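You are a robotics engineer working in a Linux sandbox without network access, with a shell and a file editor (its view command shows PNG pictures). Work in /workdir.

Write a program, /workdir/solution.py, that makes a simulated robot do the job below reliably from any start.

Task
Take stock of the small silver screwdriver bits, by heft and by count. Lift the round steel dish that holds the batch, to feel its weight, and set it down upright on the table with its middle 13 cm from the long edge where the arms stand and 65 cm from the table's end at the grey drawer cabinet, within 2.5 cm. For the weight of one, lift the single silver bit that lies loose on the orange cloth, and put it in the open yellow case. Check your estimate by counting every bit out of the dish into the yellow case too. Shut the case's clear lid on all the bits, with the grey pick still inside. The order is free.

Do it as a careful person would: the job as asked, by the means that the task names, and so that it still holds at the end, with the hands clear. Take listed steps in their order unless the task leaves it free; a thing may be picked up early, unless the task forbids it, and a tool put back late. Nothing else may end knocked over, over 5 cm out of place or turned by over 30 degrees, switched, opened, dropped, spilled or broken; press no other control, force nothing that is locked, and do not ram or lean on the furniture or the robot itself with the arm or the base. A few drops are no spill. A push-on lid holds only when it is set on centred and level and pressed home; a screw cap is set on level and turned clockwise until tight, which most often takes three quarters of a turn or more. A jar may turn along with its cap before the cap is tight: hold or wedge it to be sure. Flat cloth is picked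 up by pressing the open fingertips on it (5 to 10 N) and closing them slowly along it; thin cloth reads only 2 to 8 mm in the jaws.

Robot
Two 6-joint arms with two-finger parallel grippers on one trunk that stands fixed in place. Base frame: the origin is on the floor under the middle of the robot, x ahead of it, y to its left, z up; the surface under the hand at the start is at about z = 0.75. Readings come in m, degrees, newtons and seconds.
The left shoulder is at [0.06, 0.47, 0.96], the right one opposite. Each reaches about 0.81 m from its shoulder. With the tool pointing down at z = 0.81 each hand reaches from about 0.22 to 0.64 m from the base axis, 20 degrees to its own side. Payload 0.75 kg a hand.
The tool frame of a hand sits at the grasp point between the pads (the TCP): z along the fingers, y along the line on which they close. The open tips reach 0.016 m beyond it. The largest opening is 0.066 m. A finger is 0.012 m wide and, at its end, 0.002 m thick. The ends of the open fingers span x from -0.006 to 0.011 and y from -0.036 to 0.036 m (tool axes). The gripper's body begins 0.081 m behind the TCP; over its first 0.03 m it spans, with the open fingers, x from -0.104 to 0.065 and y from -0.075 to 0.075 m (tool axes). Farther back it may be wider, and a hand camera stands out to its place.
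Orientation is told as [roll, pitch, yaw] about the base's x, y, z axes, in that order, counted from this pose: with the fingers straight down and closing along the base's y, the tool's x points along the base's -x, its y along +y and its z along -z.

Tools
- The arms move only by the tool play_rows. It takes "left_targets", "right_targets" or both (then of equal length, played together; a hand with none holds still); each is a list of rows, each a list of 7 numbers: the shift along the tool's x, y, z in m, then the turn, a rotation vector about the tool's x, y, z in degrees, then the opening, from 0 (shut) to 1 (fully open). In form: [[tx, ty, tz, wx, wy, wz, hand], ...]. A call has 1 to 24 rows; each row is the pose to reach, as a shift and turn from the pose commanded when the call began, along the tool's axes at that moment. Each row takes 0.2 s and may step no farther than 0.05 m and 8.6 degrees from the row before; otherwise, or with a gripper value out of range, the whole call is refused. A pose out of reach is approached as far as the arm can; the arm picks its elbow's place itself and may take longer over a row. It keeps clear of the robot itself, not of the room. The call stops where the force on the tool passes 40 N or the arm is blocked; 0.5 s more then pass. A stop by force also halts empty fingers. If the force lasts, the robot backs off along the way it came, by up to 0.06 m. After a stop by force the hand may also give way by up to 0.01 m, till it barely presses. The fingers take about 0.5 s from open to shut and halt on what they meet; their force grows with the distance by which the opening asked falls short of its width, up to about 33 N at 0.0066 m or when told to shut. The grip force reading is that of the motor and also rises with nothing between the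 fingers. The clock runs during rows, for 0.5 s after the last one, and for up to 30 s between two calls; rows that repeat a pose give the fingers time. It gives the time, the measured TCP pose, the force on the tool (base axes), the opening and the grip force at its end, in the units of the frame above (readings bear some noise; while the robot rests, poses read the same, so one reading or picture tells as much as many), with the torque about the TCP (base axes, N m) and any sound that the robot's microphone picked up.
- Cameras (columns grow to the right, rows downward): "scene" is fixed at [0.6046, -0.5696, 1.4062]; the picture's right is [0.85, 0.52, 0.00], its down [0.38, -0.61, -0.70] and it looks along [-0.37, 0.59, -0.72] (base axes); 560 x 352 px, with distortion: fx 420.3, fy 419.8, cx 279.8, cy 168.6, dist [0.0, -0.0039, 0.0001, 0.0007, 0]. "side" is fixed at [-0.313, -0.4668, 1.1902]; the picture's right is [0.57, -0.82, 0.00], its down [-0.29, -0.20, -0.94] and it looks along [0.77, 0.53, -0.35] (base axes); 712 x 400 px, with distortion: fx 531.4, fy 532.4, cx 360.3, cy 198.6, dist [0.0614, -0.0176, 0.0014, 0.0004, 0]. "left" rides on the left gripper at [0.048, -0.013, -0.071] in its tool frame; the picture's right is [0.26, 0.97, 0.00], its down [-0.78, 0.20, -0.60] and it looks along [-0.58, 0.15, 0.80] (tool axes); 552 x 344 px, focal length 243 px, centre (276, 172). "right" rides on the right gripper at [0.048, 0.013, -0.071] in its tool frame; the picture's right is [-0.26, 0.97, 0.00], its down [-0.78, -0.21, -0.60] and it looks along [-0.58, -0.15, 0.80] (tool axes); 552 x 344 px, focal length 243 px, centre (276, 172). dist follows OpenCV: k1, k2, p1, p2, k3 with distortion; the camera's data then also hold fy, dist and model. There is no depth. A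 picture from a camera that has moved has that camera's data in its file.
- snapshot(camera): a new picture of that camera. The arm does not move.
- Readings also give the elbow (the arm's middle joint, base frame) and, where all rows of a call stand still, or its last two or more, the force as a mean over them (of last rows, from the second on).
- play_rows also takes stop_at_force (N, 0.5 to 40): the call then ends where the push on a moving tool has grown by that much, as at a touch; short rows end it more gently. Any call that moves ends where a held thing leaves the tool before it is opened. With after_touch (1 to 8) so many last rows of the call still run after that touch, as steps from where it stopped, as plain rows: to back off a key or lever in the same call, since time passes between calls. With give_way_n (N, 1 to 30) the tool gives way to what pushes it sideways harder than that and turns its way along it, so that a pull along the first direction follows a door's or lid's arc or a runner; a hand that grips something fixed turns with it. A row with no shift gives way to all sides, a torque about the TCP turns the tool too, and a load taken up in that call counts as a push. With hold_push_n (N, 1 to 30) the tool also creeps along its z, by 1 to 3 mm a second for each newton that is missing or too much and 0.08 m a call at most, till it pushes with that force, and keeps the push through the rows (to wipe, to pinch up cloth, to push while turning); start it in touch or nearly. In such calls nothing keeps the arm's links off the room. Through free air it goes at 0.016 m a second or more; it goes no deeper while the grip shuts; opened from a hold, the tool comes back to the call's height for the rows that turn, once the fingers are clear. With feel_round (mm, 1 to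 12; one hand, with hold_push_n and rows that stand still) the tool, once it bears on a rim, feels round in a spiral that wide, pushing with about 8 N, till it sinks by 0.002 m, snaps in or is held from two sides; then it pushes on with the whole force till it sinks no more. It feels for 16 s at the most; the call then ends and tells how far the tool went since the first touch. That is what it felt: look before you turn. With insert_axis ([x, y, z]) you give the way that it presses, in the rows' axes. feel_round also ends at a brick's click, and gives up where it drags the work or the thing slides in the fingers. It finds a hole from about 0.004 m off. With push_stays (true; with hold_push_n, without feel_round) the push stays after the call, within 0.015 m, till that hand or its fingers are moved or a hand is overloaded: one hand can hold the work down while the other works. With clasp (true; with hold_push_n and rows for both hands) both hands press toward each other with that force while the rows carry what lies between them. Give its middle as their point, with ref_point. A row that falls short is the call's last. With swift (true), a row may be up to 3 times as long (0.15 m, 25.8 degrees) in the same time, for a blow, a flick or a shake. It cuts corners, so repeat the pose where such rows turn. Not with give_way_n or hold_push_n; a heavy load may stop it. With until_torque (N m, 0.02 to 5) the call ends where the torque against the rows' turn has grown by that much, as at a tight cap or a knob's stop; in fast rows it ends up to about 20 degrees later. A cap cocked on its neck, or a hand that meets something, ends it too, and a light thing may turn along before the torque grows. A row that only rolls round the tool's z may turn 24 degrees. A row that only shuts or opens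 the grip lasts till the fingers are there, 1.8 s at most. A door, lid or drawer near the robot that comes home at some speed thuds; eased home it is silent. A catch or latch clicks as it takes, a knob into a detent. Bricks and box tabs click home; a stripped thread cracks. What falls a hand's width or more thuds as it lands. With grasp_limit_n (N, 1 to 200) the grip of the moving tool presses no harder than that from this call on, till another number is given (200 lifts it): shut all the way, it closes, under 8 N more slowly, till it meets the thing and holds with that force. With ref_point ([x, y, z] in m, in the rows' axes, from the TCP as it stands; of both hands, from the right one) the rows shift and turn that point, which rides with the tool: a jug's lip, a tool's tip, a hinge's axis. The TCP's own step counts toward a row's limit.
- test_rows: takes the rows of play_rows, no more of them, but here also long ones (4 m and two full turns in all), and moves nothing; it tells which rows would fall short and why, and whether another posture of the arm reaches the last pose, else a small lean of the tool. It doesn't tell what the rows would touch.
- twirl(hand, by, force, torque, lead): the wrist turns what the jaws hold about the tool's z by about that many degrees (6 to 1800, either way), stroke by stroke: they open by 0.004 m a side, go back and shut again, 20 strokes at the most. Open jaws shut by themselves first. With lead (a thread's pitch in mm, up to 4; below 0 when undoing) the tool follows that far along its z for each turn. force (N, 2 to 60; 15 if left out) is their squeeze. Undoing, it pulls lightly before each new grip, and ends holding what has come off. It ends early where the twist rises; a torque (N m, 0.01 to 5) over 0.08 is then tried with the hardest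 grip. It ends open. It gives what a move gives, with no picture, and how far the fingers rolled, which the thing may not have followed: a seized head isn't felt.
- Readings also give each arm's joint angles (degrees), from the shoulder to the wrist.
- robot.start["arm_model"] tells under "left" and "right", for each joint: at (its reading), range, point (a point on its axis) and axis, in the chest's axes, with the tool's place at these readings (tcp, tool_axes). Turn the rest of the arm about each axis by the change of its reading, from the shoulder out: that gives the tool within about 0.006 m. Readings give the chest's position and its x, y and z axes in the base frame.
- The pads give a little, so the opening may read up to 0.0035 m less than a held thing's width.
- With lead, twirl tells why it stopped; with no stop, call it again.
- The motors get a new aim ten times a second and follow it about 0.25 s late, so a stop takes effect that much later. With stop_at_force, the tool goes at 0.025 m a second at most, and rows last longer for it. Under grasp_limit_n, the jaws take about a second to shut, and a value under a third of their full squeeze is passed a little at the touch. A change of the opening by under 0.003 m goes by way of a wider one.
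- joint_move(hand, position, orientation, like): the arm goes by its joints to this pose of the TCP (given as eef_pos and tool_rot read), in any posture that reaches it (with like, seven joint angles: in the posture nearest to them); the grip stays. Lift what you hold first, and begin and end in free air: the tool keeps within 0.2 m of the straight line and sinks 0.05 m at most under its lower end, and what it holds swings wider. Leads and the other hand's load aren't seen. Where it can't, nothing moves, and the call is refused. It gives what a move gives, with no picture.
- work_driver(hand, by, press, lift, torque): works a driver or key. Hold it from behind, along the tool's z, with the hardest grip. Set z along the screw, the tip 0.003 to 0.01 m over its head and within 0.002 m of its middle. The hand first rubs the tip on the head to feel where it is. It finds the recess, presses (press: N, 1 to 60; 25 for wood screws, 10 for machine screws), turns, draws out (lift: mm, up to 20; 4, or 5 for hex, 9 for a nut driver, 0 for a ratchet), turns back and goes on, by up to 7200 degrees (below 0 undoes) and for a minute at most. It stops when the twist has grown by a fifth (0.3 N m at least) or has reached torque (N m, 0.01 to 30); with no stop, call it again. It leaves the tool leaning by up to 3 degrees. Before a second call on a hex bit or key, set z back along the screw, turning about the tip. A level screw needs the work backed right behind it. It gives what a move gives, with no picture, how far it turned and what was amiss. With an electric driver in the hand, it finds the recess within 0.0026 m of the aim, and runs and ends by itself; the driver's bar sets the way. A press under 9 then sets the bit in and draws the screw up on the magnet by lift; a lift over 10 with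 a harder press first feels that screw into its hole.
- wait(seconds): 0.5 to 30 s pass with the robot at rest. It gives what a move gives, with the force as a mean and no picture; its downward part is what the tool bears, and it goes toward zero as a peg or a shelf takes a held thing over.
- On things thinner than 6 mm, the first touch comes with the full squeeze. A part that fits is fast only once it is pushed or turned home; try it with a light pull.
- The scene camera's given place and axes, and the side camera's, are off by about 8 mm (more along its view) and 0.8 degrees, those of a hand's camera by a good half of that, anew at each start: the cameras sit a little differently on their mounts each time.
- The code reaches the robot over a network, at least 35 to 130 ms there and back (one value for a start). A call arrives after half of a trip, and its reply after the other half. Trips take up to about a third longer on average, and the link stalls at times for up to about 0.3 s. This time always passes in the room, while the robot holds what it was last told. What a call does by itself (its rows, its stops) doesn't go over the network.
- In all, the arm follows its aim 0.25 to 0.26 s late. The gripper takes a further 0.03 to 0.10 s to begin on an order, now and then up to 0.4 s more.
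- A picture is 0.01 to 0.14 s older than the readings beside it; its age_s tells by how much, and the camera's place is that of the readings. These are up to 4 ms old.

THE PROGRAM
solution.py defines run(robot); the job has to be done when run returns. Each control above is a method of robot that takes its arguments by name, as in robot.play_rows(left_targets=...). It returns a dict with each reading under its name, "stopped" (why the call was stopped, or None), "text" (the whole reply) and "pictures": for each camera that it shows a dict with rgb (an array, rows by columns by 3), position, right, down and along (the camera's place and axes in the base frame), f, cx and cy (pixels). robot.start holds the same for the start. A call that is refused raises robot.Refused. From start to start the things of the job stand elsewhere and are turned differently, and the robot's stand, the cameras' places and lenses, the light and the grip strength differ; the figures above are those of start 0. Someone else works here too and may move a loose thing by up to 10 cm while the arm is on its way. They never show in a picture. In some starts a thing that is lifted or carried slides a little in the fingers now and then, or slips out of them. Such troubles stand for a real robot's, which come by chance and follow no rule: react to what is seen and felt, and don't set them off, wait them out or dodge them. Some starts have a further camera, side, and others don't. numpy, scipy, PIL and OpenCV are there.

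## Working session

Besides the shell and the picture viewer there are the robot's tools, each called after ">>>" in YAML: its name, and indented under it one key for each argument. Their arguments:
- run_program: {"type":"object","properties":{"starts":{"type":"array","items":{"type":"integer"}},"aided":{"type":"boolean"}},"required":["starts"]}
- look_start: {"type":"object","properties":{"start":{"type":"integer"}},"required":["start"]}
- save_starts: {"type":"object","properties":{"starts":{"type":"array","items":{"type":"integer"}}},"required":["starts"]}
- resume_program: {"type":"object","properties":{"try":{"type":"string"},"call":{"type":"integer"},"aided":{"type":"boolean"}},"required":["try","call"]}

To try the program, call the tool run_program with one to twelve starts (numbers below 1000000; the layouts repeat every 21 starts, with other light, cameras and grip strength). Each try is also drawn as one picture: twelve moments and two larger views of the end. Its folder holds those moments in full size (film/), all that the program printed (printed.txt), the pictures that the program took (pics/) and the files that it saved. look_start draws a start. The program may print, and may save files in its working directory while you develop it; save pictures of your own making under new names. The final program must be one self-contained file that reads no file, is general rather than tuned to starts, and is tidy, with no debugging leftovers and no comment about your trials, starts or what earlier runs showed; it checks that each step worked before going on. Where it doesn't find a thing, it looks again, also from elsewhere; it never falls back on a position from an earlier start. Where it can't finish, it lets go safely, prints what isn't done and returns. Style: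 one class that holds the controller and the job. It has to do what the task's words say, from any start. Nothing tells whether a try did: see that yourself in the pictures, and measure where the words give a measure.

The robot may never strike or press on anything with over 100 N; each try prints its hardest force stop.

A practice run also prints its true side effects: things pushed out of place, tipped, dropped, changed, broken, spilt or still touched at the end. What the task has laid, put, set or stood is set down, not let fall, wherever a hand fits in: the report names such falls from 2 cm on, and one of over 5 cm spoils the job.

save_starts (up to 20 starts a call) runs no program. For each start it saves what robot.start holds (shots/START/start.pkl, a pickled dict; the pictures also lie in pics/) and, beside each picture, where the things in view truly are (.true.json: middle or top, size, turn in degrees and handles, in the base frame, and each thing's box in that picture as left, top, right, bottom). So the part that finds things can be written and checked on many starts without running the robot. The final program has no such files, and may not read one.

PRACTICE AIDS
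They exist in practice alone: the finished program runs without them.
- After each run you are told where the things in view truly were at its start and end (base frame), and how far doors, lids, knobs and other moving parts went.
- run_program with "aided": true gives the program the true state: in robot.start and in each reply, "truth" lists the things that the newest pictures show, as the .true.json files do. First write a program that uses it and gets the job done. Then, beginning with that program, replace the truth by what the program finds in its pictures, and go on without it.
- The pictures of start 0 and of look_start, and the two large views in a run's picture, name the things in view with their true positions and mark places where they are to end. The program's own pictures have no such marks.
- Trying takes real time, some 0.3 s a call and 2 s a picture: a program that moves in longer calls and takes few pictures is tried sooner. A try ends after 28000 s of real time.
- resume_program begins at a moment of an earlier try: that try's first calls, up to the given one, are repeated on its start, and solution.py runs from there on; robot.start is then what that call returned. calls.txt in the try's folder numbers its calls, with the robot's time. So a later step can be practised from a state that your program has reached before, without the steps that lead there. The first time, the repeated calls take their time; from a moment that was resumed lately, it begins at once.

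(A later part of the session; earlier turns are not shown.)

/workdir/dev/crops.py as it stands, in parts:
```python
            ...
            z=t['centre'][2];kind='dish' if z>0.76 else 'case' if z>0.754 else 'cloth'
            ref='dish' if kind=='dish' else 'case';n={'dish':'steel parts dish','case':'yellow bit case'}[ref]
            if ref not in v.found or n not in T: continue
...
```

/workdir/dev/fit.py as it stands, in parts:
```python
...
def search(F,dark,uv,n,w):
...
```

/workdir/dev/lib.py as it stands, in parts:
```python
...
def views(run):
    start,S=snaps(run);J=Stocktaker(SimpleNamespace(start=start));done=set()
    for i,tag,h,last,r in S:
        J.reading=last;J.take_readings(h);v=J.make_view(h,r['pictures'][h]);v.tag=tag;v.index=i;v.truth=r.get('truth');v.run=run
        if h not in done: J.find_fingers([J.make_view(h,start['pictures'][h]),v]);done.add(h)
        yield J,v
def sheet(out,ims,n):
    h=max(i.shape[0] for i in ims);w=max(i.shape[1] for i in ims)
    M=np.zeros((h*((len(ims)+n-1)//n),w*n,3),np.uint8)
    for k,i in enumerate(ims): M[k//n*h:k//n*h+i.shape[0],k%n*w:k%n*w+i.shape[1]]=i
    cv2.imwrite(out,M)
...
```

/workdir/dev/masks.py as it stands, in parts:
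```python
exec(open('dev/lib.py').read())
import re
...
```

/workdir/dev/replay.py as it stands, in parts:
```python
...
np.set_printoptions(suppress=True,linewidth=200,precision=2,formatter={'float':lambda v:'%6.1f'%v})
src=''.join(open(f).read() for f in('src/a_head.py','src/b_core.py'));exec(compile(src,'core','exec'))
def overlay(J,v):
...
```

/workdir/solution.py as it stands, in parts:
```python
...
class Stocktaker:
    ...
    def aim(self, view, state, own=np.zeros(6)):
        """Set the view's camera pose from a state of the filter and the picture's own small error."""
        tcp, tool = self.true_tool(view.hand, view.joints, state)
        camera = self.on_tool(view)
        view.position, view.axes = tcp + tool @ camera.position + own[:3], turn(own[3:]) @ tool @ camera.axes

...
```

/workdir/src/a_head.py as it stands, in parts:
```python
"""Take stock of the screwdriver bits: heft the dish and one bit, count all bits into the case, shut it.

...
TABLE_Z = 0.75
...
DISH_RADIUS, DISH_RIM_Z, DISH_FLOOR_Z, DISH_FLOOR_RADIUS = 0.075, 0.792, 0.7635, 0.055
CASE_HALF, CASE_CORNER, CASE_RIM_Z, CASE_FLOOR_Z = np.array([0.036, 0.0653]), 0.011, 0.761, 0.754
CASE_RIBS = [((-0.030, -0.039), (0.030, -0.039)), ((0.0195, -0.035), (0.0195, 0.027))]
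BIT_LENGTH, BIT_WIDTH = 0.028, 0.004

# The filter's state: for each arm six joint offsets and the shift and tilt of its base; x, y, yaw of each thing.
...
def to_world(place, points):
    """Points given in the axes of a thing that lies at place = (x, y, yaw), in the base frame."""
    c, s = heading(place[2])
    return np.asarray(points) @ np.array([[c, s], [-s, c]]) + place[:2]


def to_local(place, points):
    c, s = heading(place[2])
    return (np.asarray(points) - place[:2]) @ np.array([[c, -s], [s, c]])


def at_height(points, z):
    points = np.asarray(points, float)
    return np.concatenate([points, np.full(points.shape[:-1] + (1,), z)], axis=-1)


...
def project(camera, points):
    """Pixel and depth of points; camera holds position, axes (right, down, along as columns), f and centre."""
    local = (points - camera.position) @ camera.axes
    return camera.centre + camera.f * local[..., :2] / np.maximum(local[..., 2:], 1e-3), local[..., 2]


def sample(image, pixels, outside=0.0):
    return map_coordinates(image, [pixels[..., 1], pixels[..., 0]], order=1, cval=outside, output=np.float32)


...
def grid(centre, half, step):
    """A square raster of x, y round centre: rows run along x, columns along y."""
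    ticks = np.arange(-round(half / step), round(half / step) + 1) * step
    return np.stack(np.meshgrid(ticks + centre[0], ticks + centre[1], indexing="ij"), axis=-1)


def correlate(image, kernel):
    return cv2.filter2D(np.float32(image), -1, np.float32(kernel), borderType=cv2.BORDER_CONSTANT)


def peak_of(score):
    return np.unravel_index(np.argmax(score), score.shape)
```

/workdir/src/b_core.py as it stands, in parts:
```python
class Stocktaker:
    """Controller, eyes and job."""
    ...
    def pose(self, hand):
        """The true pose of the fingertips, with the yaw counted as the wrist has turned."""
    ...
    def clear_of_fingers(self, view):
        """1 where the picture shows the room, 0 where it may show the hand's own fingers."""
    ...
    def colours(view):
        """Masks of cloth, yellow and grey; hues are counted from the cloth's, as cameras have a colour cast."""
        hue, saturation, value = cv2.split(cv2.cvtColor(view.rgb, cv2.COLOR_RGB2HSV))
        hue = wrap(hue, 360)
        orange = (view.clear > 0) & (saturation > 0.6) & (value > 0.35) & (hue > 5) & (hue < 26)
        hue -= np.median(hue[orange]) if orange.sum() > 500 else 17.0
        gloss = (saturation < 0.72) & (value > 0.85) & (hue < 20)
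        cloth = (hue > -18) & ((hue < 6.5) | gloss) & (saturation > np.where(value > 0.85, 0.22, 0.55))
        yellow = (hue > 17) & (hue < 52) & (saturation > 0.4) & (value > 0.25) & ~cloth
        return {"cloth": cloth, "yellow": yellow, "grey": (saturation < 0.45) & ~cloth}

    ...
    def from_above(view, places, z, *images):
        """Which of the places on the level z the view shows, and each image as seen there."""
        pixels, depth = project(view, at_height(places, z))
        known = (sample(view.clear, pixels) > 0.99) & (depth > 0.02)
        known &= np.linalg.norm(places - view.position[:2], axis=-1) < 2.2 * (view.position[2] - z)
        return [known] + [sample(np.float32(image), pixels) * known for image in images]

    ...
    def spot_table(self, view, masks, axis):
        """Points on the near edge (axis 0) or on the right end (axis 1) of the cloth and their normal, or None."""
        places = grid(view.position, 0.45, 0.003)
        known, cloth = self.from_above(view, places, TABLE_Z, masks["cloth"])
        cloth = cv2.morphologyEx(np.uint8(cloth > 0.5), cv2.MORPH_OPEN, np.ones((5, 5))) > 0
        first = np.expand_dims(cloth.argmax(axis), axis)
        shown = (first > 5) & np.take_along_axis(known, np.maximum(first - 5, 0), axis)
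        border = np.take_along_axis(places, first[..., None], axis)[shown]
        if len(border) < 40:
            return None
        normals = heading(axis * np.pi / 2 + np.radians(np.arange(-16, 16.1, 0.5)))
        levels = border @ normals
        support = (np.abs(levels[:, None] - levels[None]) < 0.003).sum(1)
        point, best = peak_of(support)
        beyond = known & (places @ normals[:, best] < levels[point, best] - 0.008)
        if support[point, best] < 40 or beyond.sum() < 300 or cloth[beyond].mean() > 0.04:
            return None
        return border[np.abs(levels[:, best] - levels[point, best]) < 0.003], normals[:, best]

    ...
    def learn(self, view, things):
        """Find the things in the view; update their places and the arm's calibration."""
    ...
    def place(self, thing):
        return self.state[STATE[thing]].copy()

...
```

View /workdir/view/a.png

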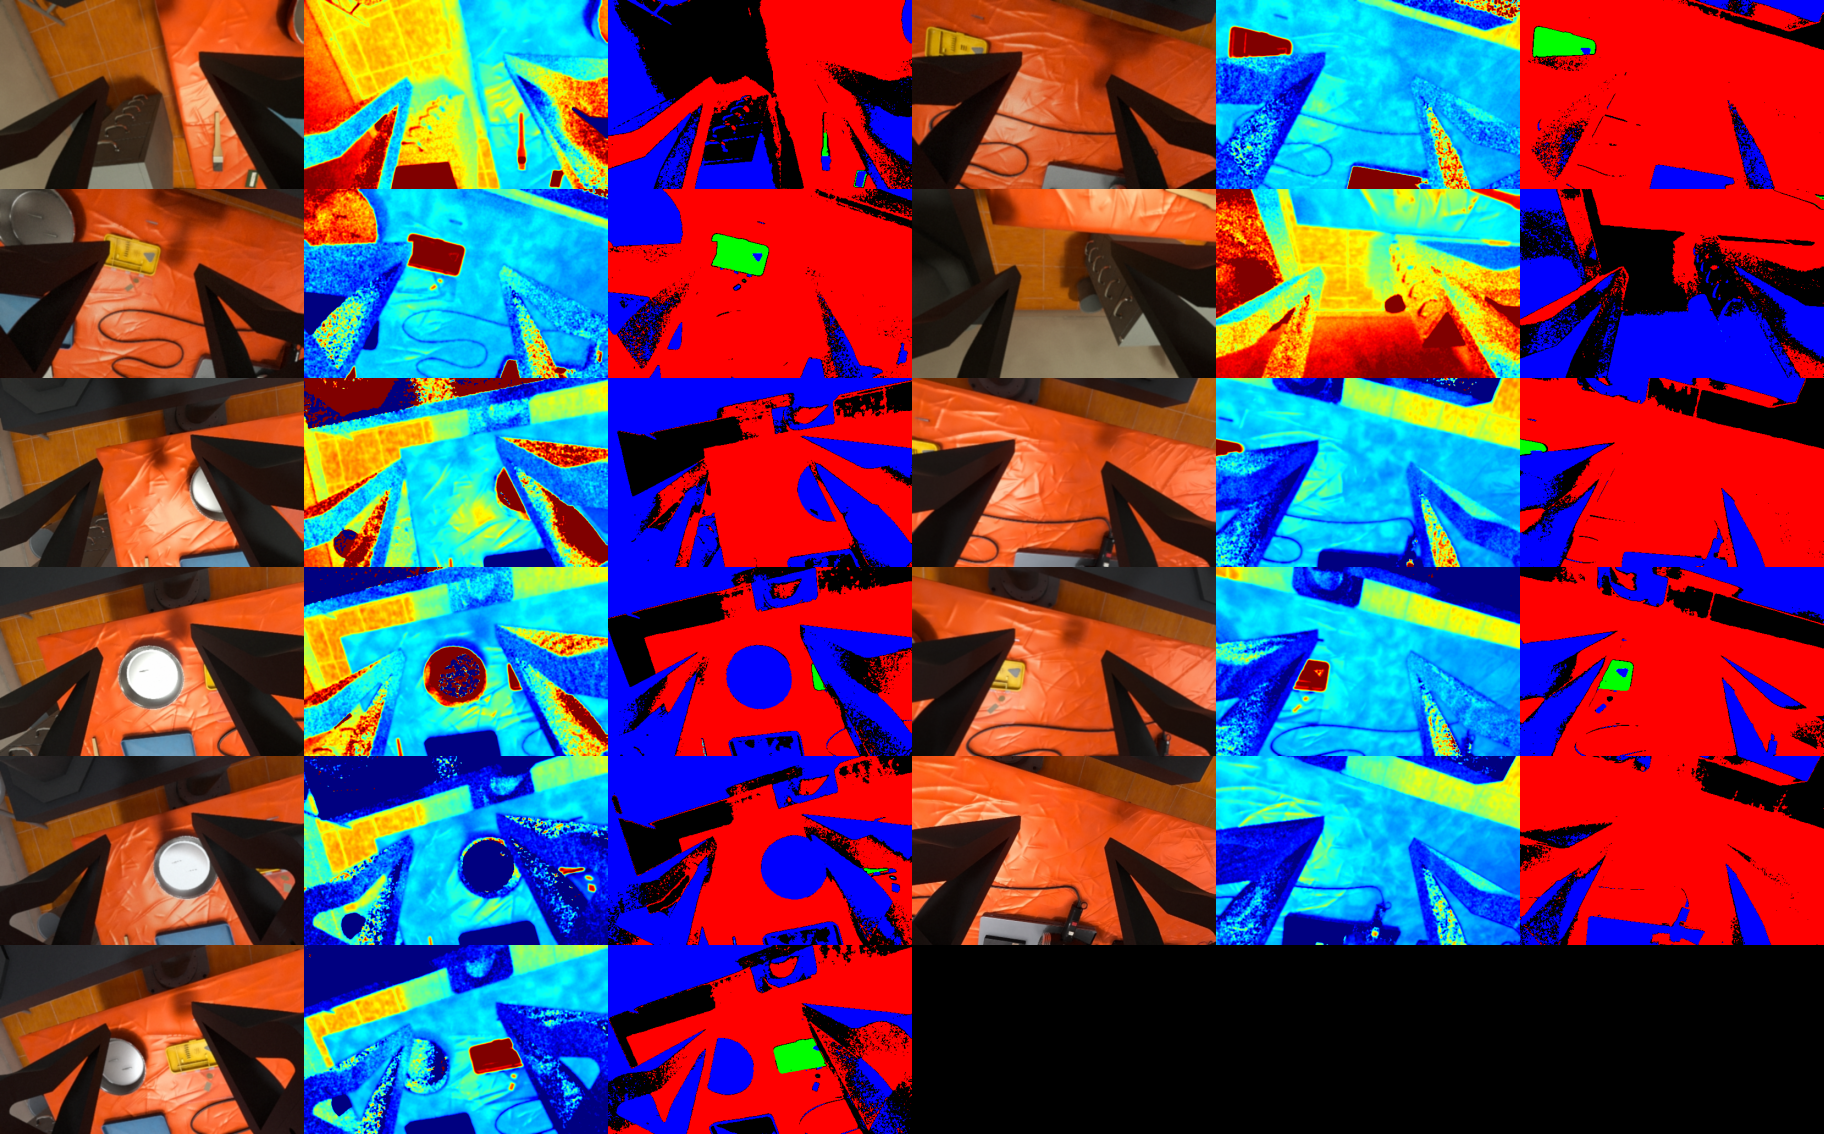

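```bash
cd /workdir && python - <<'EOF'
b=open('src/b_core.py').read()
b=b.replace('''        hue -= np.median(hue[orange]) if orange.sum() > 500 else 17.0
''','''        cast, light = (np.median(hue[orange]), np.median(value[orange])) if orange.sum() > 500 else (17.0, 0.8)
        hue -= cast
''')
b=b.replace('''return {"cloth": cloth, "yellow": yellow, "grey": (saturation < 0.45) & ~cloth}''','''return {"cloth": cloth, "lit cloth": cloth & (value > 0.58 * light), "yellow": yellow,
                "grey": (saturation < 0.45) & ~cloth}''')
b=b.replace('''TABLE_Z, masks["cloth"])''','''TABLE_Z, masks["lit cloth"])''')
b+='''
    # ------------------------------------------------------------------ finding bits

    def bit_marks(self, view, places, z, on_steel):
        """How much each place stands out from its surroundings: in brightness on steel, else in lack of colour."""
        pixels = project(view, at_height(places, z))[0]
        red, green, blue = (sample(channel, pixels) for channel in cv2.split(view.rgb))
        image = green if on_steel else np.clip((red - blue) / (red + 0.02), 0, 1)
        ground = cv2.medianBlur(np.uint8(255 * image + 0.5), 15) / 255
        if on_steel:
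            marks = np.abs(image - ground) / (ground + 0.2)
            return marks / (marks + 0.1)
        return np.clip(1 - image / np.maximum(ground, 0.3), 0, 1) * (ground > 0.3)

    @staticmethod
    def bars(places, marks, weights, allowed, least):
        """Bit-sized bars in the marks, best first, as (x, y, angle, score)."""
        offsets = grid((0, 0), 0.024, BIT_RASTER)
        angles, scores = np.radians(np.arange(0, 180, 7.5)), []
        for angle in angles:
            along, across = np.moveaxis(to_local(np.array([0, 0, angle]), offsets), -1, 0)
            line = np.exp(-(across / 0.002) ** 2)

            def mean(kernel):
                kernel = kernel / kernel.sum()
                cover = correlate(weights > 0, kernel)
                return correlate(marks * weights, kernel) / (correlate(weights, kernel) + 1e-6) * (cover > 0.5)

            thirds = [mean(line * (np.abs(along - middle) < 0.0047)) for middle in (-0.009, 0, 0.009)]
            ends = [mean(line * (np.abs(along - middle) < 0.003)) for middle in (-0.020, 0.020)]
            flanks = mean((np.abs(np.abs(across) - 0.007) < 0.0015) * (np.abs(along) < 0.014) * 1.0)
            scores.append((np.min(thirds, 0) + np.mean(thirds, 0) - np.maximum(*ends)) / 2 - flanks)
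        best, angle = np.max(scores, 0) * allowed, angles[np.argmax(scores, 0)]
        found = []
        while best.max() > least and len(found) < 20:
            peak = peak_of(best)
            found.append(np.r_[places[peak], angle[peak], best[peak]])
            best[(np.abs(to_local(found[-1], places)) < [0.02, 0.006]).all(-1)] = 0
        return found
'''
open('src/b_core.py','w').write(b)
a=open('src/a_head.py').read()
a=a.replace("BIT_LENGTH, BIT_WIDTH = 0.028, 0.004\n","BIT_LENGTH, BIT_WIDTH, BIT_RASTER = 0.028, 0.004, 0.001\n")
open('src/a_head.py','w').write(a)
EOF
cat > dev/bits.py <<'EOF'
exec(open('dev/lib.py').read())
res={'dish':[],'cloth':[]}
for run in sys.argv[1:]:
    acc=[]
    for J,v in views(run):
        start=J.robot.start;d=np.array([t for t in start['truth'] if t['name'][:5]=='steel'][0]['centre'][:2])
        J.learn(v,(('table',) if J.pose(v.hand)[2]>0.94 else ())+('case','dish'))
        if v.gap<0.06: continue
        T={t['name']:t for t in v.truth};B=[t for t in v.truth if t['name']=='driver bit'];line='%s %-8s'%(run[4:],v.tag)
        if 'dish' in v.found:
            g=grid((0,0),0.06,0.001);p=g+v.found['dish'][:2];k=J.from_above(v,p,0.766)[0]&(np.linalg.norm(g,axis=-1)<0.056)
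            m=J.bit_marks(v,p,0.766,True);dist=np.linalg.norm(v.position-[*v.found['dish'][:2],.766])
            f=J.bars(g,m,k*1.,np.linalg.norm(g,axis=-1)<0.05,0.03)
            tr=[np.subtract(t['centre'][:2],T['steel parts dish']['centre'][:2]) for t in B if t['centre'][2]>0.76] if 'steel parts dish' in T else []
            line+=' dish %d:'%(dist*1e3)+''.join(' %s%.2f'%(('(%.0f,%.0f)'%tuple(1e3*min([b[:2]-t for t in tr],key=np.linalg.norm))) if tr and min(np.linalg.norm(b[:2]-t) for t in tr)<0.008 else 'X',b[3]) for b in f[:4])
        if 'case' in v.found:
            t0=time.time();c=v.found['case'];p=grid((0.36,c[1]),0.22,0.001)[100:-60];k,cl=J.from_above(v,p,0.752,v.masks['cloth']);m=J.bit_marks(v,p,0.752,False)
            ok=cv2.blur(cl,(25,25))>0.7*cv2.blur(k*1.,(25,25))
            f=J.bars(p,m,k*1.,ok&k,0.05);tr=c[:2]+[-0.0845,0.03]
            line+=' | cloth %d:'%(1e3*np.linalg.norm(v.position-[*tr,.752]))+''.join(' %s%.2f'%('(%.0f,%.0f)'%tuple(1e3*(b[:2]-tr)) if np.linalg.norm(b[:2]-tr)<0.01 else 'X[%.0f,%.0f]'%tuple(1e3*(b[:2]-c[:2])),b[3]) for b in f[:3])+' %.1fs'%(time.time()-t0)
        if len(v.found):print(line)
    print(J.seen,(J.place('table')-[*(d+[-.144,-.3]),0])*[1e3,1e3,57])
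EOF
python dev/bits.py 004_start3 004_start8 006_start1 006_start0
```

```text
start3 right0   dish 313: (-1,-1)0.47 (0,3)0.37 (-6,-1)0.12 X0.07
start3 right1   | cloth 195: X[-50,-66]0.22 X[73,-120]0.14 X[-47,-12]0.14 3.6s
start3 right2   | cloth 173: X[107,-4]0.19 (-0,6)0.16 X[71,-121]0.15 3.7s
start3 right4   | cloth 292: (-1,0)0.32 X[-63,-81]0.23 X[129,118]0.15 3.7s
start3 right5   dish 169: (-3,1)0.35 X0.28 X0.23 (3,-6)0.19
start3 right6   dish 173: (-1,1)0.49 X0.17 (5,-2)0.16 X0.11 | cloth 341: (-1,1)0.26 X[82,77]0.15 X[114,-204]0.11 3.8s
start3 right7   dish 208: (-1,-0)0.44 (0,1)0.27 X0.17 X0.11 | cloth 377: (-0,1)0.20 X[122,48]0.18 X[122,102]0.14 4.1s
start3 right9   | cloth 164: X[-51,-60]0.18 X[109,-8]0.16 X[81,9]0.14 3.5s
start3 left0    | cloth 300: (-0,0)0.46 X[-100,-96]0.18 X[-124,8]0.17 3.9s
start3 left1    | cloth 182: X[123,81]0.20 X[77,8]0.15 X[-48,5]0.15 4.1s
start3 left2    | cloth 178: (-2,-7)0.36 X[128,171]0.21 X[129,196]0.18 3.8s
start3 left4    dish 362: (-2,3)0.34 X0.19 X0.17 X0.17 | cloth 243: (0,-2)0.37 X[-116,39]0.20 X[-114,67]0.16 4.1s
start3 left5    | cloth 197: (-0,-2)0.38 X[-103,-93]0.18 X[87,-8]0.13 4.6s
start3 left6    dish 331: (-3,7)0.33 X0.27 X0.15 X0.12 | cloth 191: (-1,-1)0.38 X[81,68]0.17 X[48,2]0.16 3.8s
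start3 left7    dish 337: X0.24 (-3,3)0.24 X0.15 X0.13 | cloth 211: (2,0)0.36 X[-64,51]0.18 X[50,7]0.13 4.1s
start3 left9    | cloth 165: (0,5)0.18 X[-47,9]0.15 X[83,1]0.14 4.2s
{'edge', 'dish', 'case'} [   1.0 -161.4    0.8]
start8 right0   dish 312: (0,0)0.36 (-1,4)0.25 X0.10 (6,-3)0.07
start8 right1   | cloth 194: X[133,51]0.16 X[-49,-36]0.11 X[144,6]0.10 4.1s
start8 right2   | cloth 180: (1,2)0.44 X[134,97]0.12 X[152,-15]0.08 3.6s
start8 right4   | cloth 275: (2,4)0.27 X[138,104]0.23 X[-67,-76]0.13 3.6s
start8 right5   dish 162: (-1,-1)0.38 (0,2)0.31 X0.27 X0.25
start8 right6   dish 166: (1,0)0.43 X0.16 X0.14 (0,2)0.12 | cloth 329: (2,3)0.17 X[88,70]0.08 X[137,27]0.07 3.6s
start8 right7   dish 202: (1,-1)0.42 X0.16 X0.14 (1,1)0.14 | cloth 368: X[133,63]0.17 (2,1)0.15 X[134,93]0.14 4.6s
start8 right9   | cloth 165: X[-50,-37]0.11 X[-63,-43]0.09 X[-99,-91]0.09 3.4s
start8 left0    dish 312: X0.22 X0.19 X0.17 X0.12 | cloth 331: (-1,-2)0.38 X[-71,-95]0.12 X[-117,-155]0.12 3.7s
start8 left1    | cloth 188: (0,1)0.42 X[135,87]0.17 X[-51,-65]0.15 4.3s
start8 left2    | cloth 169: X[139,123]0.17 X[141,148]0.15 X[84,2]0.08 4.3s
start8 left4    dish 282: (-1,3)0.25 (-1,3)0.13 | cloth 267: X[161,-12]0.46 X[-48,-77]0.17 X[-24,-84]0.16 4.1s
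start8 left5    dish 193: X0.45 (-1,0)0.30 X0.21 (0,0)0.18 | cloth 258: (1,1)0.36 X[154,-24]0.09 X[50,-44]0.07 6.0s
start8 left6    dish 203: (-1,3)0.29 (0,4)0.23 X0.04
start8 left7    dish 218: (0,1)0.22 (-1,5)0.21 X0.19 X0.15
start8 left9    | cloth 161: (1,5)0.22 X[92,-20]0.10 X[135,90]0.10 2.9s
{'edge', 'dish', 'case'} [   8.6 -107.9    0.3]
start1 right_s0 dish 361: X0.09 X0.05 X0.04 X0.03
start1 right_s1 dish 326: (0,-3)0.40 X0.06 X0.06 X0.05
start1 d0       dish 248: (-1,3)0.49 X0.36 X0.18 X0.14 | cloth 217: (2,-3)0.61 X[63,-134]0.12 X[-50,-41]0.12 3.6s
start1 d1       dish 185: (-2,5)0.47 (-1,2)0.46 X0.24 X0.21 | cloth 199: (2,2)0.37 X[17,-83]0.11 X[57,-122]0.08 4.5s
start1 d9       dish 245: (1,0)0.50 (-1,3)0.35 X0.25 X0.12
start1 b0       dish 197: (-1,2)0.39 (-1,4)0.29 X0.11 X0.11 | cloth 228: X[89,88]0.06 3.4s
start1 b1       dish 172: (-1,0)0.26 (-1,5)0.23 X0.15 X0.13
start1 b2       dish 164: (-0,-3)0.27 (0,2)0.26 X0.22 X0.17 | cloth 258: (0,3)0.27 X[52,210]0.11 X[61,217]0.07 3.5s
start1 b3       dish 135: (4,4)0.27 (0,7)0.26 X0.17 X0.12
start1 l0       dish 248: (-1,-3)0.35 X0.11 X0.10 X0.09 | cloth 198: X[2,-128]0.16 X[46,-42]0.13 X[47,-7]0.13 4.0s
{'edge', 'dish', 'case', 'end'} [ -13.0   -1.1   -0.3]
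start0 right_s0 dish 346: (0,-1)0.28 (-1,5)0.18 X0.03 X0.03
start0 right_s1 dish 368: (-0,-1)0.35 (-1,1)0.26 X0.08 X0.07 | cloth 336: X[-46,-92]0.11 X[62,-148]0.11 X[48,-1]0.10 5.3s
start0 near0    dish 283: (-2,4)0.37 (-3,4)0.26 X0.13 X0.11 | cloth 199: X[46,-29]0.11 X[83,-3]0.11 X[46,-8]0.10 3.5s
start0 near1    | cloth 193: (0,0)0.59 X[-50,-37]0.13 X[64,-129]0.09 3.6s
start0 d0       dish 249: (-2,0)0.35 (-2,3)0.28 X0.17 X0.13
start0 d1       dish 188: (-2,1)0.40 (-2,2)0.39 X0.27 X0.21
start0 d9       dish 245: (-3,1)0.36 (-2,0)0.30 X0.12 X0.08 | cloth 219: (0,3)0.49 X[-115,51]0.17 X[49,-10]0.09 3.8s
start0 l0       | cloth 201: X[65,187]0.23 X[47,-27]0.17 X[-52,-61]0.15 3.4s
{'edge', 'dish', 'case'} [  -4.6  -70.1    0.5]
```

```bash
cd /workdir && cat > dev/collect.py <<'EOF'
# cache calibrated views for detector work
exec(open('dev/lib.py').read())
import os
os.makedirs('cache',exist_ok=True)
for run in sys.argv[1:]:
    out=[]
    for J,v in views(run):
        J.learn(v,(('table',) if J.pose(v.hand)[2]>0.94 else ())+('case','dish'))
        if v.gap>0.06 and v.found:
            v.rgb=np.float16(v.rgb);v.clear=np.uint8(v.clear);v.covariance=None;v.all={t:J.place(t) for t in('case','dish','table')};out.append(v)
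    pickle.dump(out,open(f'cache/{run}.pkl','wb'))
EOF
python dev/collect.py 004_start3 004_start8 004_start1 004_start2 & python dev/collect.py 006_start1 006_start0 004_start4 004_start14 005_start0 005_start8; wait
cat >> dev/lib.py <<'EOF'
def cached(run):
    for v in pickle.load(open(f'/workdir/cache/{run}.pkl','rb')):
        v.rgb=np.float32(v.rgb);v.clear=np.float32(v.clear);yield v
J0=Stocktaker.__new__(Stocktaker)
EOF
cat > dev/marks.py <<'EOF'
exec(open('dev/lib.py').read())
ims=[]
for run in ['004_start3','004_start8','006_start1','006_start0']:
    for v in cached(run):
        if 'dish' not in v.found or np.linalg.norm(v.position-[*v.found['dish'][:2],.766])>0.29:continue
        g=grid((0,0),0.07,0.001);p=g+v.found['dish'][:2];k,*c=J0.from_above(v,p,0.766,*cv2.split(v.rgb))
        m=J0.bit_marks(v,p,0.766,True)*k
        im=np.hstack([np.dstack(c[::-1]),np.dstack([m]*3)]);im=np.uint8(im*255).copy();cv2.circle(im,(211,70),56,(0,255,0),1);cv2.putText(im,run[9:]+v.tag,(1,10),0,0.4,(0,255,255),1);ims.append(im)
sheet('view/a.png',[cv2.resize(i,None,fx=1.3,fy=1.3) for i in ims[:25]],5)
EOF
python dev/marks.py
```

```text
(no output)
```

View /workdir/view/a.png

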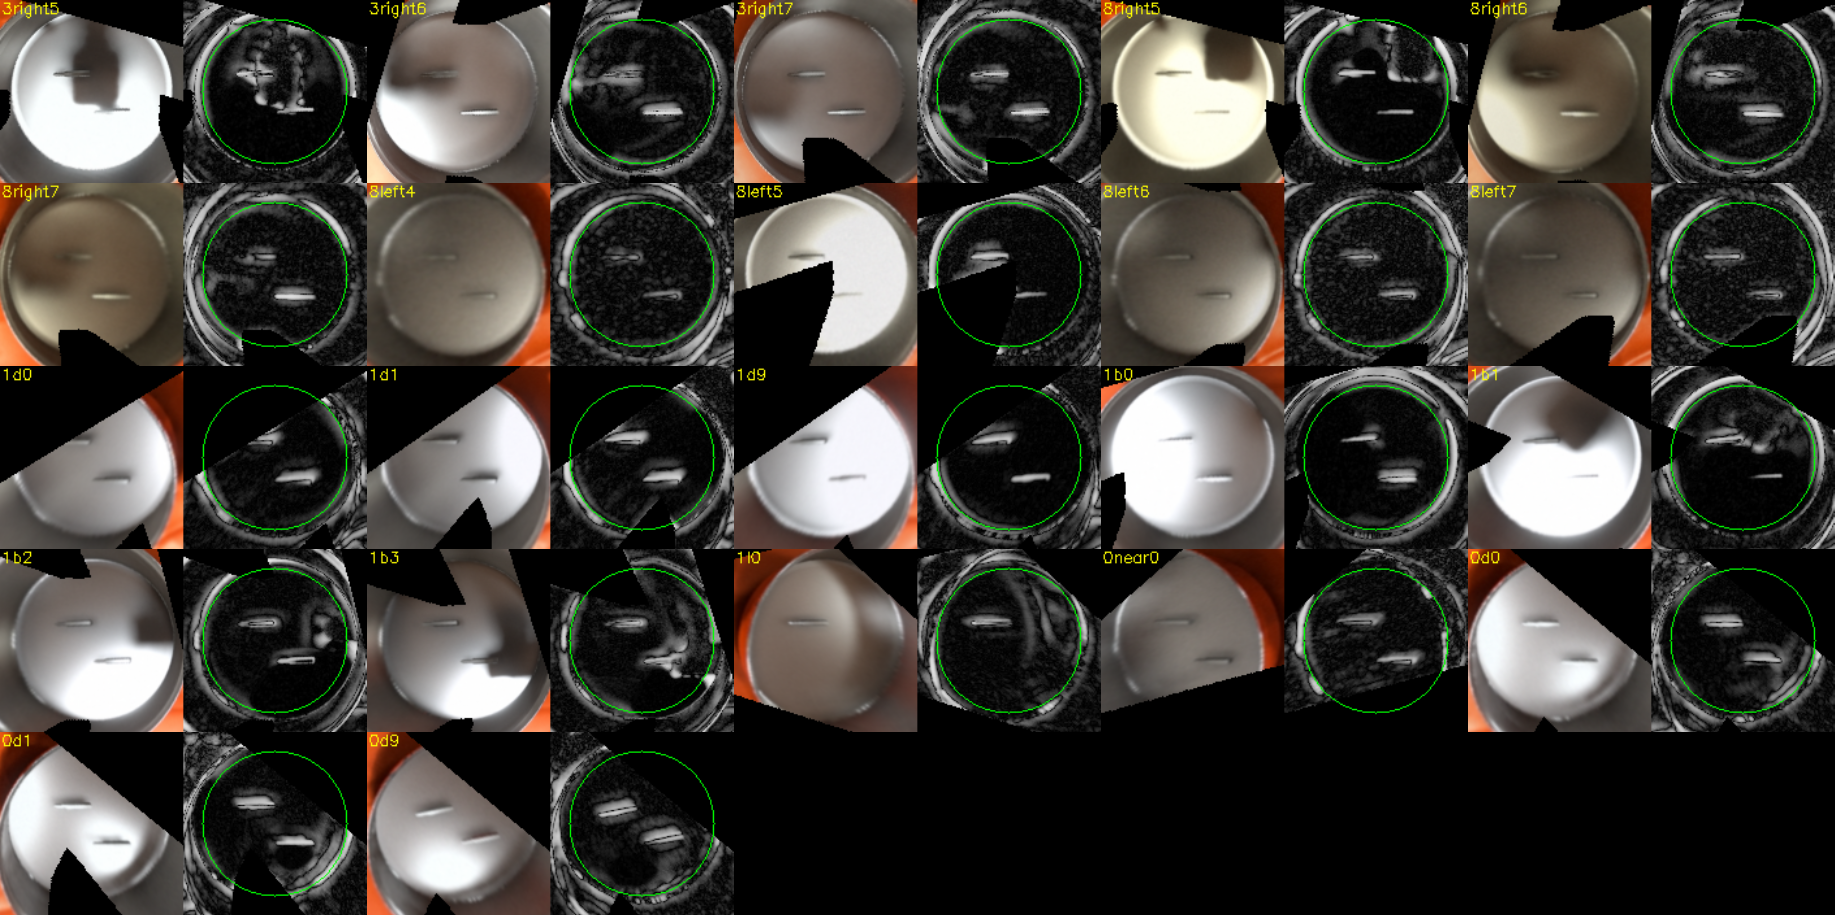

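```bash
cd /workdir && python - <<'EOF'
b=open('src/b_core.py').read()
i=b.index('    def bit_marks(')
b=b[:i]+'''    def bit_marks(self, view, places, z, on_steel):
        """Where the view shows the places, and how much each stands out from its surroundings.

        On steel a bit differs in brightness; elsewhere it lacks colour, unlike both a shadow and a gleam."""
        pixels = project(view, at_height(places, z))[0]
        known = self.from_above(view, places, z)[0]
        red, green, blue = (sample(channel, pixels) for channel in cv2.split(view.rgb))
        if on_steel:
            contrast = np.abs(green - surroundings(green)) / (surroundings(green) + 0.2)
            return known, known * contrast / (contrast + 0.1)
        chroma, saturation = red - blue, (red - blue) / (red + 0.02)
        left = np.maximum(chroma / (surroundings(chroma) + 0.01), saturation / (surroundings(saturation) + 0.01))
        return known, known * np.clip(1 - left, 0, 1) * (surroundings(saturation) > 0.3)

    def bits_in_dish(self, views):
        """Bits on the dish's floor, from views of it as it now stands."""
        offsets = grid((0, 0), 0.07, BIT_RASTER)
        radius = np.linalg.norm(offsets, axis=-1)
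        known, marks = np.sum([self.bit_marks(view, offsets + view.found["dish"][:2], LEVEL["dish"] + BIT_WIDTH / 2,
                                              True) for view in views], axis=0)
        marks, rings = marks / np.maximum(known, 1), np.round(radius / BIT_RASTER)
        for ring in np.unique(rings[(known > 0) & (radius > DISH_FLOOR_RADIUS - 0.012)]):
            marks[rings == ring] -= np.median(marks[(rings == ring) & (known > 0)])
        marks = np.maximum(marks, 0) * (radius < DISH_FLOOR_RADIUS)
        return bars(offsets + self.place("dish")[:2], marks, radius < DISH_FLOOR_RADIUS - 0.003, 0.04)

    def bits_on_cloth(self, view, centre, half):
        places = grid(centre, half, BIT_RASTER)
        known, cloth = self.from_above(view, places, TABLE_Z, view.masks["cloth"] | view.masks["yellow"])
        on_cloth = cv2.blur(cloth, (25, 25)) > 0.6 * cv2.blur(np.float32(known), (25, 25))
        return bars(places, self.bit_marks(view, places, TABLE_Z + BIT_WIDTH / 2, False)[1], on_cloth & known, 0.04)
'''
open('src/b_core.py','w').write(b)
a=open('src/a_head.py').read()
a=a.replace("BIT_LENGTH, BIT_WIDTH, BIT_RASTER = 0.028, 0.004, 0.001\n","BIT_LENGTH, BIT_WIDTH, BIT_RASTER = 0.028, 0.004, 0.001\nLEVEL = {\"cloth\": TABLE_Z, \"dish\": DISH_FLOOR_Z, \"case\": CASE_FLOOR_Z}\n")
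a=a.rstrip('\n')+'''


def surroundings(image):
    return cv2.medianBlur(np.uint8(np.clip(255 * image + 0.5, 0, 255)), 15) / np.float32(255)


def bars(places, marks, allowed, least):
    """Bit-sized bars in a raster of marks, best first, as (x, y, angle, score)."""
    angles, scores = np.radians(np.arange(0, 180, 7.5)), []
    for angle in angles:
        frame = np.array([0, 0, angle])
        along, across = np.moveaxis(to_local(frame, grid((0, 0), 0.006, BIT_RASTER)), -1, 0)
        kernel = np.exp(-(across / 0.002) ** 2 - (along / 0.0045) ** 4)
        piece = correlate(marks, kernel / kernel.sum())

        def at(*offsets):
            return [cv2.warpAffine(piece, np.array([[1, 0, -column], [0, 1, -row]]), piece.shape[::-1])
                    for row, column in to_world(frame, offsets) / BIT_RASTER]

        thirds, ends = at((-0.009, 0), (0, 0), (0.009, 0)), at((-0.021, 0), (0.021, 0))
        flanks = at(*product((-0.008, 0, 0.008), (-0.007, 0.007)))
        scores.append((np.min(thirds, 0) + np.mean(thirds, 0)) / 2 - 0.8 * np.maximum(*ends) - np.mean(flanks, 0))
    best, angle = np.max(scores, 0) * allowed, angles[np.argmax(scores, 0)]
    found = []
    while best.max() > least and len(found) < 20:
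        peak = peak_of(best)
        found.append(np.r_[places[peak], angle[peak], best[peak]])
        best[(np.abs(to_local(found[-1], places)) < [0.02, 0.006]).all(-1)] = 0
    return found


'''
open('src/a_head.py','w').write(a)
EOF
cat > dev/bits.py <<'EOF'
exec(open('dev/lib.py').read())
import itertools,os
R={k:[] for k in('dT','dF','cnT','cnF','cfT','cfF')}
for f in sorted(glob.glob('cache/*.pkl')):
    run=os.path.basename(f)[:-4];D={}
    for v in cached(run):
        T={t['name']:t for t in v.truth};B=[t for t in v.truth if t['name']=='driver bit']
        if 'dish' in v.found and np.linalg.norm(v.position-[*v.found['dish'][:2],.766])<0.26 and run[:3]=='004': D.setdefault(v.hand,[]).append(v)
        if 'case' in v.found:
            t0=time.time();c=v.found['case'];tr=c[:2]+[-0.0845,0.03];f=[b for b in J0.bits_on_cloth(v,(0.36,c[1]),0.2) if (np.abs(to_local(c,b[:2]))>CASE_HALF+0.003).any()]
            dist=np.linalg.norm(v.position-[*tr,.752]);vis=J0.from_above(v,tr+np.array([[0,-.015],[0,.015]]),.752)[0].all() and v.tag!='after'
            tt=[b for b in f if np.linalg.norm(b[:2]-tr)<0.012];ff=[b for b in f if np.linalg.norm(b[:2]-tr)>=0.012]
            k='cn' if dist<0.22 else 'cf'
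            if vis:R[k+'T'].append(tt[0][3] if tt else 0)
            if ff:R[k+'F'].append(ff[0][3])
            if ff and ff[0][3]>0.12:print(run,v.tag,'false',to_local(c,ff[0][:2])*1e3,ff[0][3].round(2),'%.1fs'%(time.time()-t0))
    for h,vs in D.items():
        for sub in itertools.combinations(vs,min(3,len(vs))):
            J0.state=np.zeros(33);f=J0.bits_in_dish(sub);tr=np.array([[-.014,-.015],[.016,.015]])
            print(run,h,len(sub),[('(%.0f,%.0f,%.0f)'%(*1e3*min(b[:2]-tr,key=np.linalg.norm),np.degrees(b[2])) if np.linalg.norm(b[:2]-tr,axis=1).min()<0.008 else 'X')+'%.2f'%b[3] for b in f[:4]])
for k,v in R.items():
    if v:print(k,len(v),np.percentile(v,[0,5,25,50,75,95,100])*100)
EOF
python dev/bits.py
```

```text
004_start1 right1 false [ 163.0  -17.5] 0.2 0.8s
004_start1 right2 false [  47.6    9.8] 0.24 1.0s
004_start1 right4 false [  45.2   10.5] 0.25 1.1s
004_start1 right6 false [ 150.3   10.2] 0.22 1.0s
004_start1 right7 false [ 140.8   41.3] 0.29 0.9s
004_start1 right9 false [  48.0   24.9] 0.19 0.7s
004_start1 left0 false [ 135.2   67.4] 0.28 1.0s
004_start1 left1 false [  46.6   28.8] 0.22 0.8s
004_start1 left2 false [ 157.9  -17.4] 0.28 0.8s
004_start1 left4 false [ 159.6  -13.3] 0.35 0.8s
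004_start1 left5 false [  48.6   26.0] 0.17 1.2s
004_start1 left6 false [  46.6   26.0] 0.23 1.1s
004_start1 left7 false [  46.5   29.1] 0.26 0.8s
004_start1 left9 false [  47.7   27.2] 0.19 1.1s
004_start1 right 3 ['(-1,3,90)0.29', '(-2,1,90)0.25', 'X0.11', 'X0.09']
004_start1 right 3 ['(-1,2,90)0.33', '(-1,2,98)0.15', 'X0.10', 'X0.08']
004_start1 right 3 ['(-1,1,90)0.32', '(0,1,90)0.18', 'X0.06', 'X0.05']
004_start1 right 3 ['(-1,2,90)0.26', '(0,1,82)0.21', 'X0.09', 'X0.05']
004_start1 right 3 ['(-1,1,90)0.27', '(0,2,90)0.24', 'X0.07', 'X0.06']
004_start1 right 3 ['(0,1,90)0.34', '(0,1,90)0.17', 'X0.08', 'X0.08']
004_start1 right 3 ['(1,0,82)0.27', '(0,1,90)0.24', 'X0.11', 'X0.08']
004_start1 right 3 ['(1,0,82)0.28', '(0,1,90)0.25', 'X0.09', 'X0.08']
004_start1 right 3 ['(0,0,90)0.40', '(1,1,90)0.20', 'X0.15', 'X0.09']
004_start1 right 3 ['(0,1,90)0.29', '(1,0,82)0.24', 'X0.10', 'X0.06']
004_start14 right1 false [ 137.6   58.6] 0.21 1.1s
004_start14 right2 false [ 136.9   96.7] 0.22 1.2s
004_start14 right4 false [ 198.0  -47.4] 0.31 0.9s
004_start14 right6 false [ 138.0   47.9] 0.22 1.3s
004_start14 right7 false [  44.4  -37.3] 0.16 0.9s
004_start14 right9 false [ 183.2  -41.3] 0.22 1.3s
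004_start14 left0 false [ 136.8   50.9] 0.12 1.3s
004_start14 left1 false [ 198.8  -46.8] 0.18 1.2s
004_start14 left2 false [ 143.2   16.9] 0.18 1.2s
004_start14 left4 false [ 144.3   18.7] 0.25 1.0s
004_start14 left5 false [ 197.2  -47.1] 0.15 0.9s
004_start14 left6 false [ 177.0  -37.1] 0.23 1.0s
004_start14 left7 false [  45.7    1.2] 0.14 1.0s
004_start14 left9 false [ 194.1  -46.7] 0.19 1.2s
004_start14 right 3 ['(0,2,90)0.31', '(-1,1,90)0.13', 'X0.06', 'X0.05']
004_start14 right 3 ['(0,2,90)0.30', '(-1,1,90)0.25', 'X0.06', 'X0.05']
004_start14 right 3 ['(0,-1,90)0.41', '(2,0,82)0.17', 'X0.11', 'X0.10']
004_start14 right 3 ['(0,2,90)0.35', '(0,1,90)0.17', 'X0.05', 'X0.05']
004_start2 right1 false [ 139.7   43.7] 0.28 1.1s
004_start2 right2 false [  46.8   28.1] 0.21 1.0s
004_start2 right4 false [ 192.7  -45.8] 0.35 1.2s
004_start2 right6 false [  46.1  -36.6] 0.2 1.1s
004_start2 right7 false [ 152.1    0.3] 0.21 1.2s
004_start2 right9 false [ 181.1  -40.5] 0.28 1.1s
004_start2 left0 false [  46.7   26.7] 0.15 1.4s
004_start2 left1 false [ 200.3  -47.1] 0.26 1.3s
004_start2 left2 false [ 150.3    2.1] 0.29 1.0s
004_start2 left4 false [ 192.3  -45.1] 0.33 1.1s
004_start2 left5 false [ 135.6   66.4] 0.16 1.2s
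004_start2 left6 false [ 189.8  -43.9] 0.43 1.2s
004_start2 left7 false [  44.9   -6.2] 0.15 1.2s
004_start2 left9 false [ 198.2  -47.0] 0.31 1.4s
004_start2 right 3 ['(-1,0,90)0.35', 'X0.07', 'X0.05', 'X0.05']
004_start2 right 3 ['(-1,0,90)0.38', '(0,-1,90)0.15', 'X0.08', 'X0.06']
004_start2 right 3 ['(0,0,90)0.40', 'X0.11', '(0,2,90)0.09', 'X0.07']
004_start2 right 3 ['(-1,0,90)0.37', '(0,-1,90)0.08', 'X0.07']
004_start2 left 3 ['(-1,4,82)0.21', '(-1,3,90)0.17', 'X0.12', 'X0.05']
004_start3 right1 false [ 159.4  -13.3] 0.29 0.9s
004_start3 right2 false [  46.3   -4.7] 0.23 1.2s
004_start3 right4 false [  45.2   10.8] 0.23 0.9s
004_start3 right6 false [  44.8  -23.3] 0.25 1.0s
004_start3 right7 false [ 138.0  125.1] 0.25 1.0s
004_start3 right9 false [  47.2   44.5] 0.19 0.9s
004_start3 left0 false [-154.3   22.0] 0.2 1.3s
004_start3 left1 false [ 157.0  -25.7] 0.27 0.9s
004_start3 left2 false [ 163.4  -25.8] 0.27 1.2s
004_start3 left4 false [ 148.4    9.2] 0.3 1.0s
004_start3 left5 false [ -99.4  -91.4] 0.17 1.1s
004_start3 left6 false [ 137.5   63.8] 0.35 0.8s
004_start3 left7 false [  47.8   21.4] 0.16 0.8s
004_start3 left9 false [  47.3   28.0] 0.18 1.2s
004_start3 right 3 ['(-1,1,90)0.37', '(0,-2,98)0.10', 'X0.07', 'X0.07']
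004_start4 right1 false [  50.5   -6.1] 0.13 1.2s
004_start4 right2 false [  49.0   10.6] 0.16 1.1s
004_start4 right4 false [ 134.7  111.6] 0.48 0.9s
004_start4 right6 false [  47.2  -36.8] 0.21 0.8s
004_start4 right7 false [ 144.2   20.5] 0.18 1.1s
004_start4 left0 false [ 132.4   85.8] 0.24 1.0s
004_start4 left1 false [  46.1   29.2] 0.22 1.1s
004_start4 left2 false [ 139.2  111.3] 0.24 1.3s
004_start4 left4 false [ 155.8   -4.8] 0.41 1.0s
004_start4 left5 false [  49.5  -22.4] 0.15 1.1s
004_start4 left6 false [ -49.2  -78.6] 0.2 1.0s
004_start4 left7 false [  43.8  -24.3] 0.21 1.0s
004_start4 left9 false [  48.0  -37.2] 0.19 0.9s
004_start4 right 3 ['(-1,2,90)0.44', '(-2,3,90)0.28', 'X0.07', 'X0.05']
004_start4 right 3 ['(-1,3,90)0.33', '(-1,2,90)0.29', 'X0.15', 'X0.11']
004_start4 right 3 ['(0,1,90)0.40', '(-3,5,82)0.14', 'X0.06', 'X0.05']
004_start4 right 3 ['(0,0,90)0.42', '(-2,6,82)0.16', 'X0.09', 'X0.05']
004_start4 right 3 ['(-1,2,90)0.44', '(-2,3,90)0.26', 'X0.08', 'X0.06']
004_start4 right 3 ['(-1,3,90)0.28', '(-1,3,90)0.22', 'X0.18', 'X0.16']
004_start4 right 3 ['(0,0,90)0.39', '(-4,5,90)0.13', 'X0.10', 'X0.06']
004_start4 right 3 ['(0,-1,90)0.42', '(-2,6,82)0.15', 'X0.08', 'X0.06']
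004_start4 right 3 ['(-2,3,90)0.27', 'X0.10', 'X0.07', 'X0.06']
004_start4 right 3 ['(0,1,90)0.29', '(-1,2,90)0.16', 'X0.07', 'X0.05']
004_start4 right 3 ['(0,1,90)0.32', '(-1,2,90)0.20', 'X0.09', 'X0.07']
004_start4 right 3 ['(-1,3,90)0.28', '(-1,3,90)0.22', 'X0.18', 'X0.16']
004_start4 right 3 ['(0,0,90)0.41', '(-2,5,82)0.08', 'X0.08', 'X0.07']
004_start4 right 3 ['(0,0,90)0.39', '(-3,4,90)0.11', 'X0.09', 'X0.04']
004_start4 right 3 ['(0,0,90)0.42', '(-1,1,90)0.15', 'X0.08', 'X0.05']
004_start4 right 3 ['(-1,2,90)0.35', '(-1,3,90)0.33', 'X0.15', 'X0.12']
004_start4 right 3 ['(0,1,90)0.40', 'X0.14', 'X0.14', '(4,5,105)0.08']
004_start4 right 3 ['(0,0,90)0.42', '(1,0,90)0.16', 'X0.14', 'X0.10']
004_start4 right 3 ['(-1,2,90)0.44', 'X0.14', 'X0.13', 'X0.06']
004_start4 right 3 ['(0,1,90)0.33', '(-1,1,90)0.15', 'X0.10', 'X0.06']
004_start4 right 3 ['(0,1,90)0.35', '(0,1,90)0.24', 'X0.07', 'X0.07']
004_start4 right 3 ['(-1,2,90)0.35', '(-1,3,90)0.33', 'X0.15', 'X0.11']
004_start4 right 3 ['(0,0,90)0.41', 'X0.16', '(2,4,112)0.07', 'X0.05']
004_start4 right 3 ['(0,1,90)0.40', 'X0.08', '(4,5,105)0.08', 'X0.07']
004_start4 right 3 ['(0,0,90)0.42', '(1,1,98)0.16', 'X0.10', 'X0.06']
004_start4 right 3 ['(0,1,90)0.29', '(-1,1,90)0.12', 'X0.11', 'X0.07']
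004_start4 right 3 ['(0,1,90)0.32', '(0,1,90)0.22', 'X0.09', 'X0.08']
004_start4 right 3 ['(-1,3,90)0.30', 'X0.27', '(-1,3,90)0.22', 'X0.17']
004_start4 right 3 ['(0,0,90)0.41', 'X0.16', 'X0.08', '(3,-2,82)0.07']
004_start4 right 3 ['(0,0,90)0.39', '(4,1,75)0.12', 'X0.10', 'X0.08']
004_start4 right 3 ['(0,-1,90)0.42', '(1,0,98)0.16', 'X0.09', 'X0.07']
004_start4 right 3 ['(0,1,90)0.34', '(0,0,90)0.14', 'X0.10', 'X0.04']
004_start4 right 3 ['(0,1,90)0.29', '(-1,1,90)0.13', 'X0.07', 'X0.06']
004_start4 right 3 ['(0,1,90)0.32', '(0,1,90)0.22', 'X0.09', 'X0.06']
004_start4 right 3 ['(0,0,90)0.41', 'X0.08', '(3,-1,82)0.07', 'X0.07']
004_start4 left 3 ['(-2,2,90)0.34', '(0,3,90)0.20', 'X0.07', 'X0.05']
004_start8 right1 false [ 133.9   49.0] 0.15 0.8s
004_start8 right2 false [ 154.7  -13.9] 0.14 1.0s
004_start8 right4 false [ 181.8  -41.0] 0.22 1.0s
004_start8 right6 false [  46.6   11.6] 0.16 0.9s
004_start8 right7 false [  43.4    6.7] 0.14 0.9s
004_start8 right9 false [ 148.0   -0.9] 0.14 0.9s
004_start8 left0 false [ 184.6  -41.5] 0.14 0.7s
004_start8 left1 false [ 189.4  -43.3] 0.19 0.8s
004_start8 left2 false [ 154.7   -9.1] 0.21 0.7s
004_start8 left4 false [ 190.3  -43.7] 0.43 0.9s
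004_start8 left5 false [ 186.0  -42.9] 0.21 0.9s
004_start8 left9 false [ 185.3  -43.0] 0.19 0.8s
004_start8 right 3 ['(0,0,90)0.36', '(1,0,105)0.09', 'X0.08', 'X0.06']
004_start8 left 3 ['(-1,3,90)0.24', '(0,1,90)0.17']
005_start0 left_s1 false [-110.9   99.2] 0.18 0.8s
005_start0 left_s2 false [ -54.7  184.6] 0.26 0.8s
005_start0 right_s3 false [ 154.3   -4.5] 0.16 0.9s
005_start0 near0 false [ 150.4   -4.4] 0.19 0.7s
005_start0 near1 false [  47.2   28.5] 0.22 0.9s
005_start0 near2 false [  47.4    8.5] 0.19 0.9s
005_start0 near3 false [-166.7   16.2] 0.21 0.7s
005_start0 after false [  47.2    8.7] 0.24 0.6s
005_start8 left_s0 false [ -49.5  157.6] 0.14 0.6s
005_start8 left_s2 false [ 144.9  175.1] 0.16 0.7s
005_start8 left_s3 false [ -54.2  185.2] 0.2 0.7s
005_start8 right_s3 false [  44.2   31.6] 0.17 0.8s
005_start8 near0 false [  46.2   28.6] 0.18 0.8s
005_start8 near1 false [ 192.0  -45.2] 0.25 0.8s
005_start8 near2 false [ 163.1  -21.0] 0.22 0.7s
005_start8 near3 false [  47.6   28.4] 0.17 0.8s
005_start8 near4 false [-165.9   22.8] 0.22 0.8s
005_start8 after false [ 189.0  -44.9] 0.23 0.8s
006_start0 right_s1 false [ 164.5  -30.1] 0.24 0.7s
006_start0 near0 false [ 156.3  -17.1] 0.23 0.8s
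006_start0 near1 false [  47.8    9.1] 0.2 0.9s
006_start0 d9 false [-114.8   52.9] 0.19 0.8s
006_start0 l0 false [ 137.2   60.1] 0.3 0.8s
006_start1 d0 false [  49.0   23.0] 0.17 0.9s
006_start1 d1 false [  49.0   10.3] 0.2 0.8s
006_start1 b0 false [ 138.2   78.0] 0.23 0.6s
006_start1 b2 false [ 146.9  187.5] 0.31 0.6s
006_start1 l0 false [  45.5   30.8] 0.23 0.7s
cnT 22 [  24.4   29.7   35.0   40.2   47.0   59.1   60.1]
cnF 68 [  11.5   13.9   18.1   20.6   23.5   29.5   43.0]
cfT 35 [  14.4   14.5   19.5   27.1   35.2   45.3   51.5]
cfF 43 [  10.8   13.7   16.9   22.2   27.0   40.6   48.0]
```

```bash
cd /workdir && cat > dev/tab.py <<'EOF'
exec(open('dev/lib.py').read())
import re
ims=[]
for run in sys.argv[2:]:
    for J,v in views(run):
        if not re.search(sys.argv[1],v.tag):continue
        v.clear=J.clear_of_fingers(v);J.aim(v,J.state);m=J.colours(v)
        p=grid(v.position,0.45,0.003);k,c=J.from_above(v,p,TABLE_Z,m['lit cloth'])
        im=np.uint8(np.dstack([k*80,k*80,c*255]));
        for ax in(0,1):
            l=J.spot_table(v,m,ax)
            if l is not None:
                for q in np.round((l[0]-p[0,0])/0.003).astype(int): im[q[0],q[1]]=(0,255,0)
        cv2.putText(im,run[9:]+v.tag,(1,10),0,0.4,(0,255,255),1);ims.append(im)
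sheet('view/a.png',ims[:24],6)
EOF
python dev/tab.py '_s[012]$' 005_start8 006_start1 006_start0 005_start14
```

```text
(no output)
```

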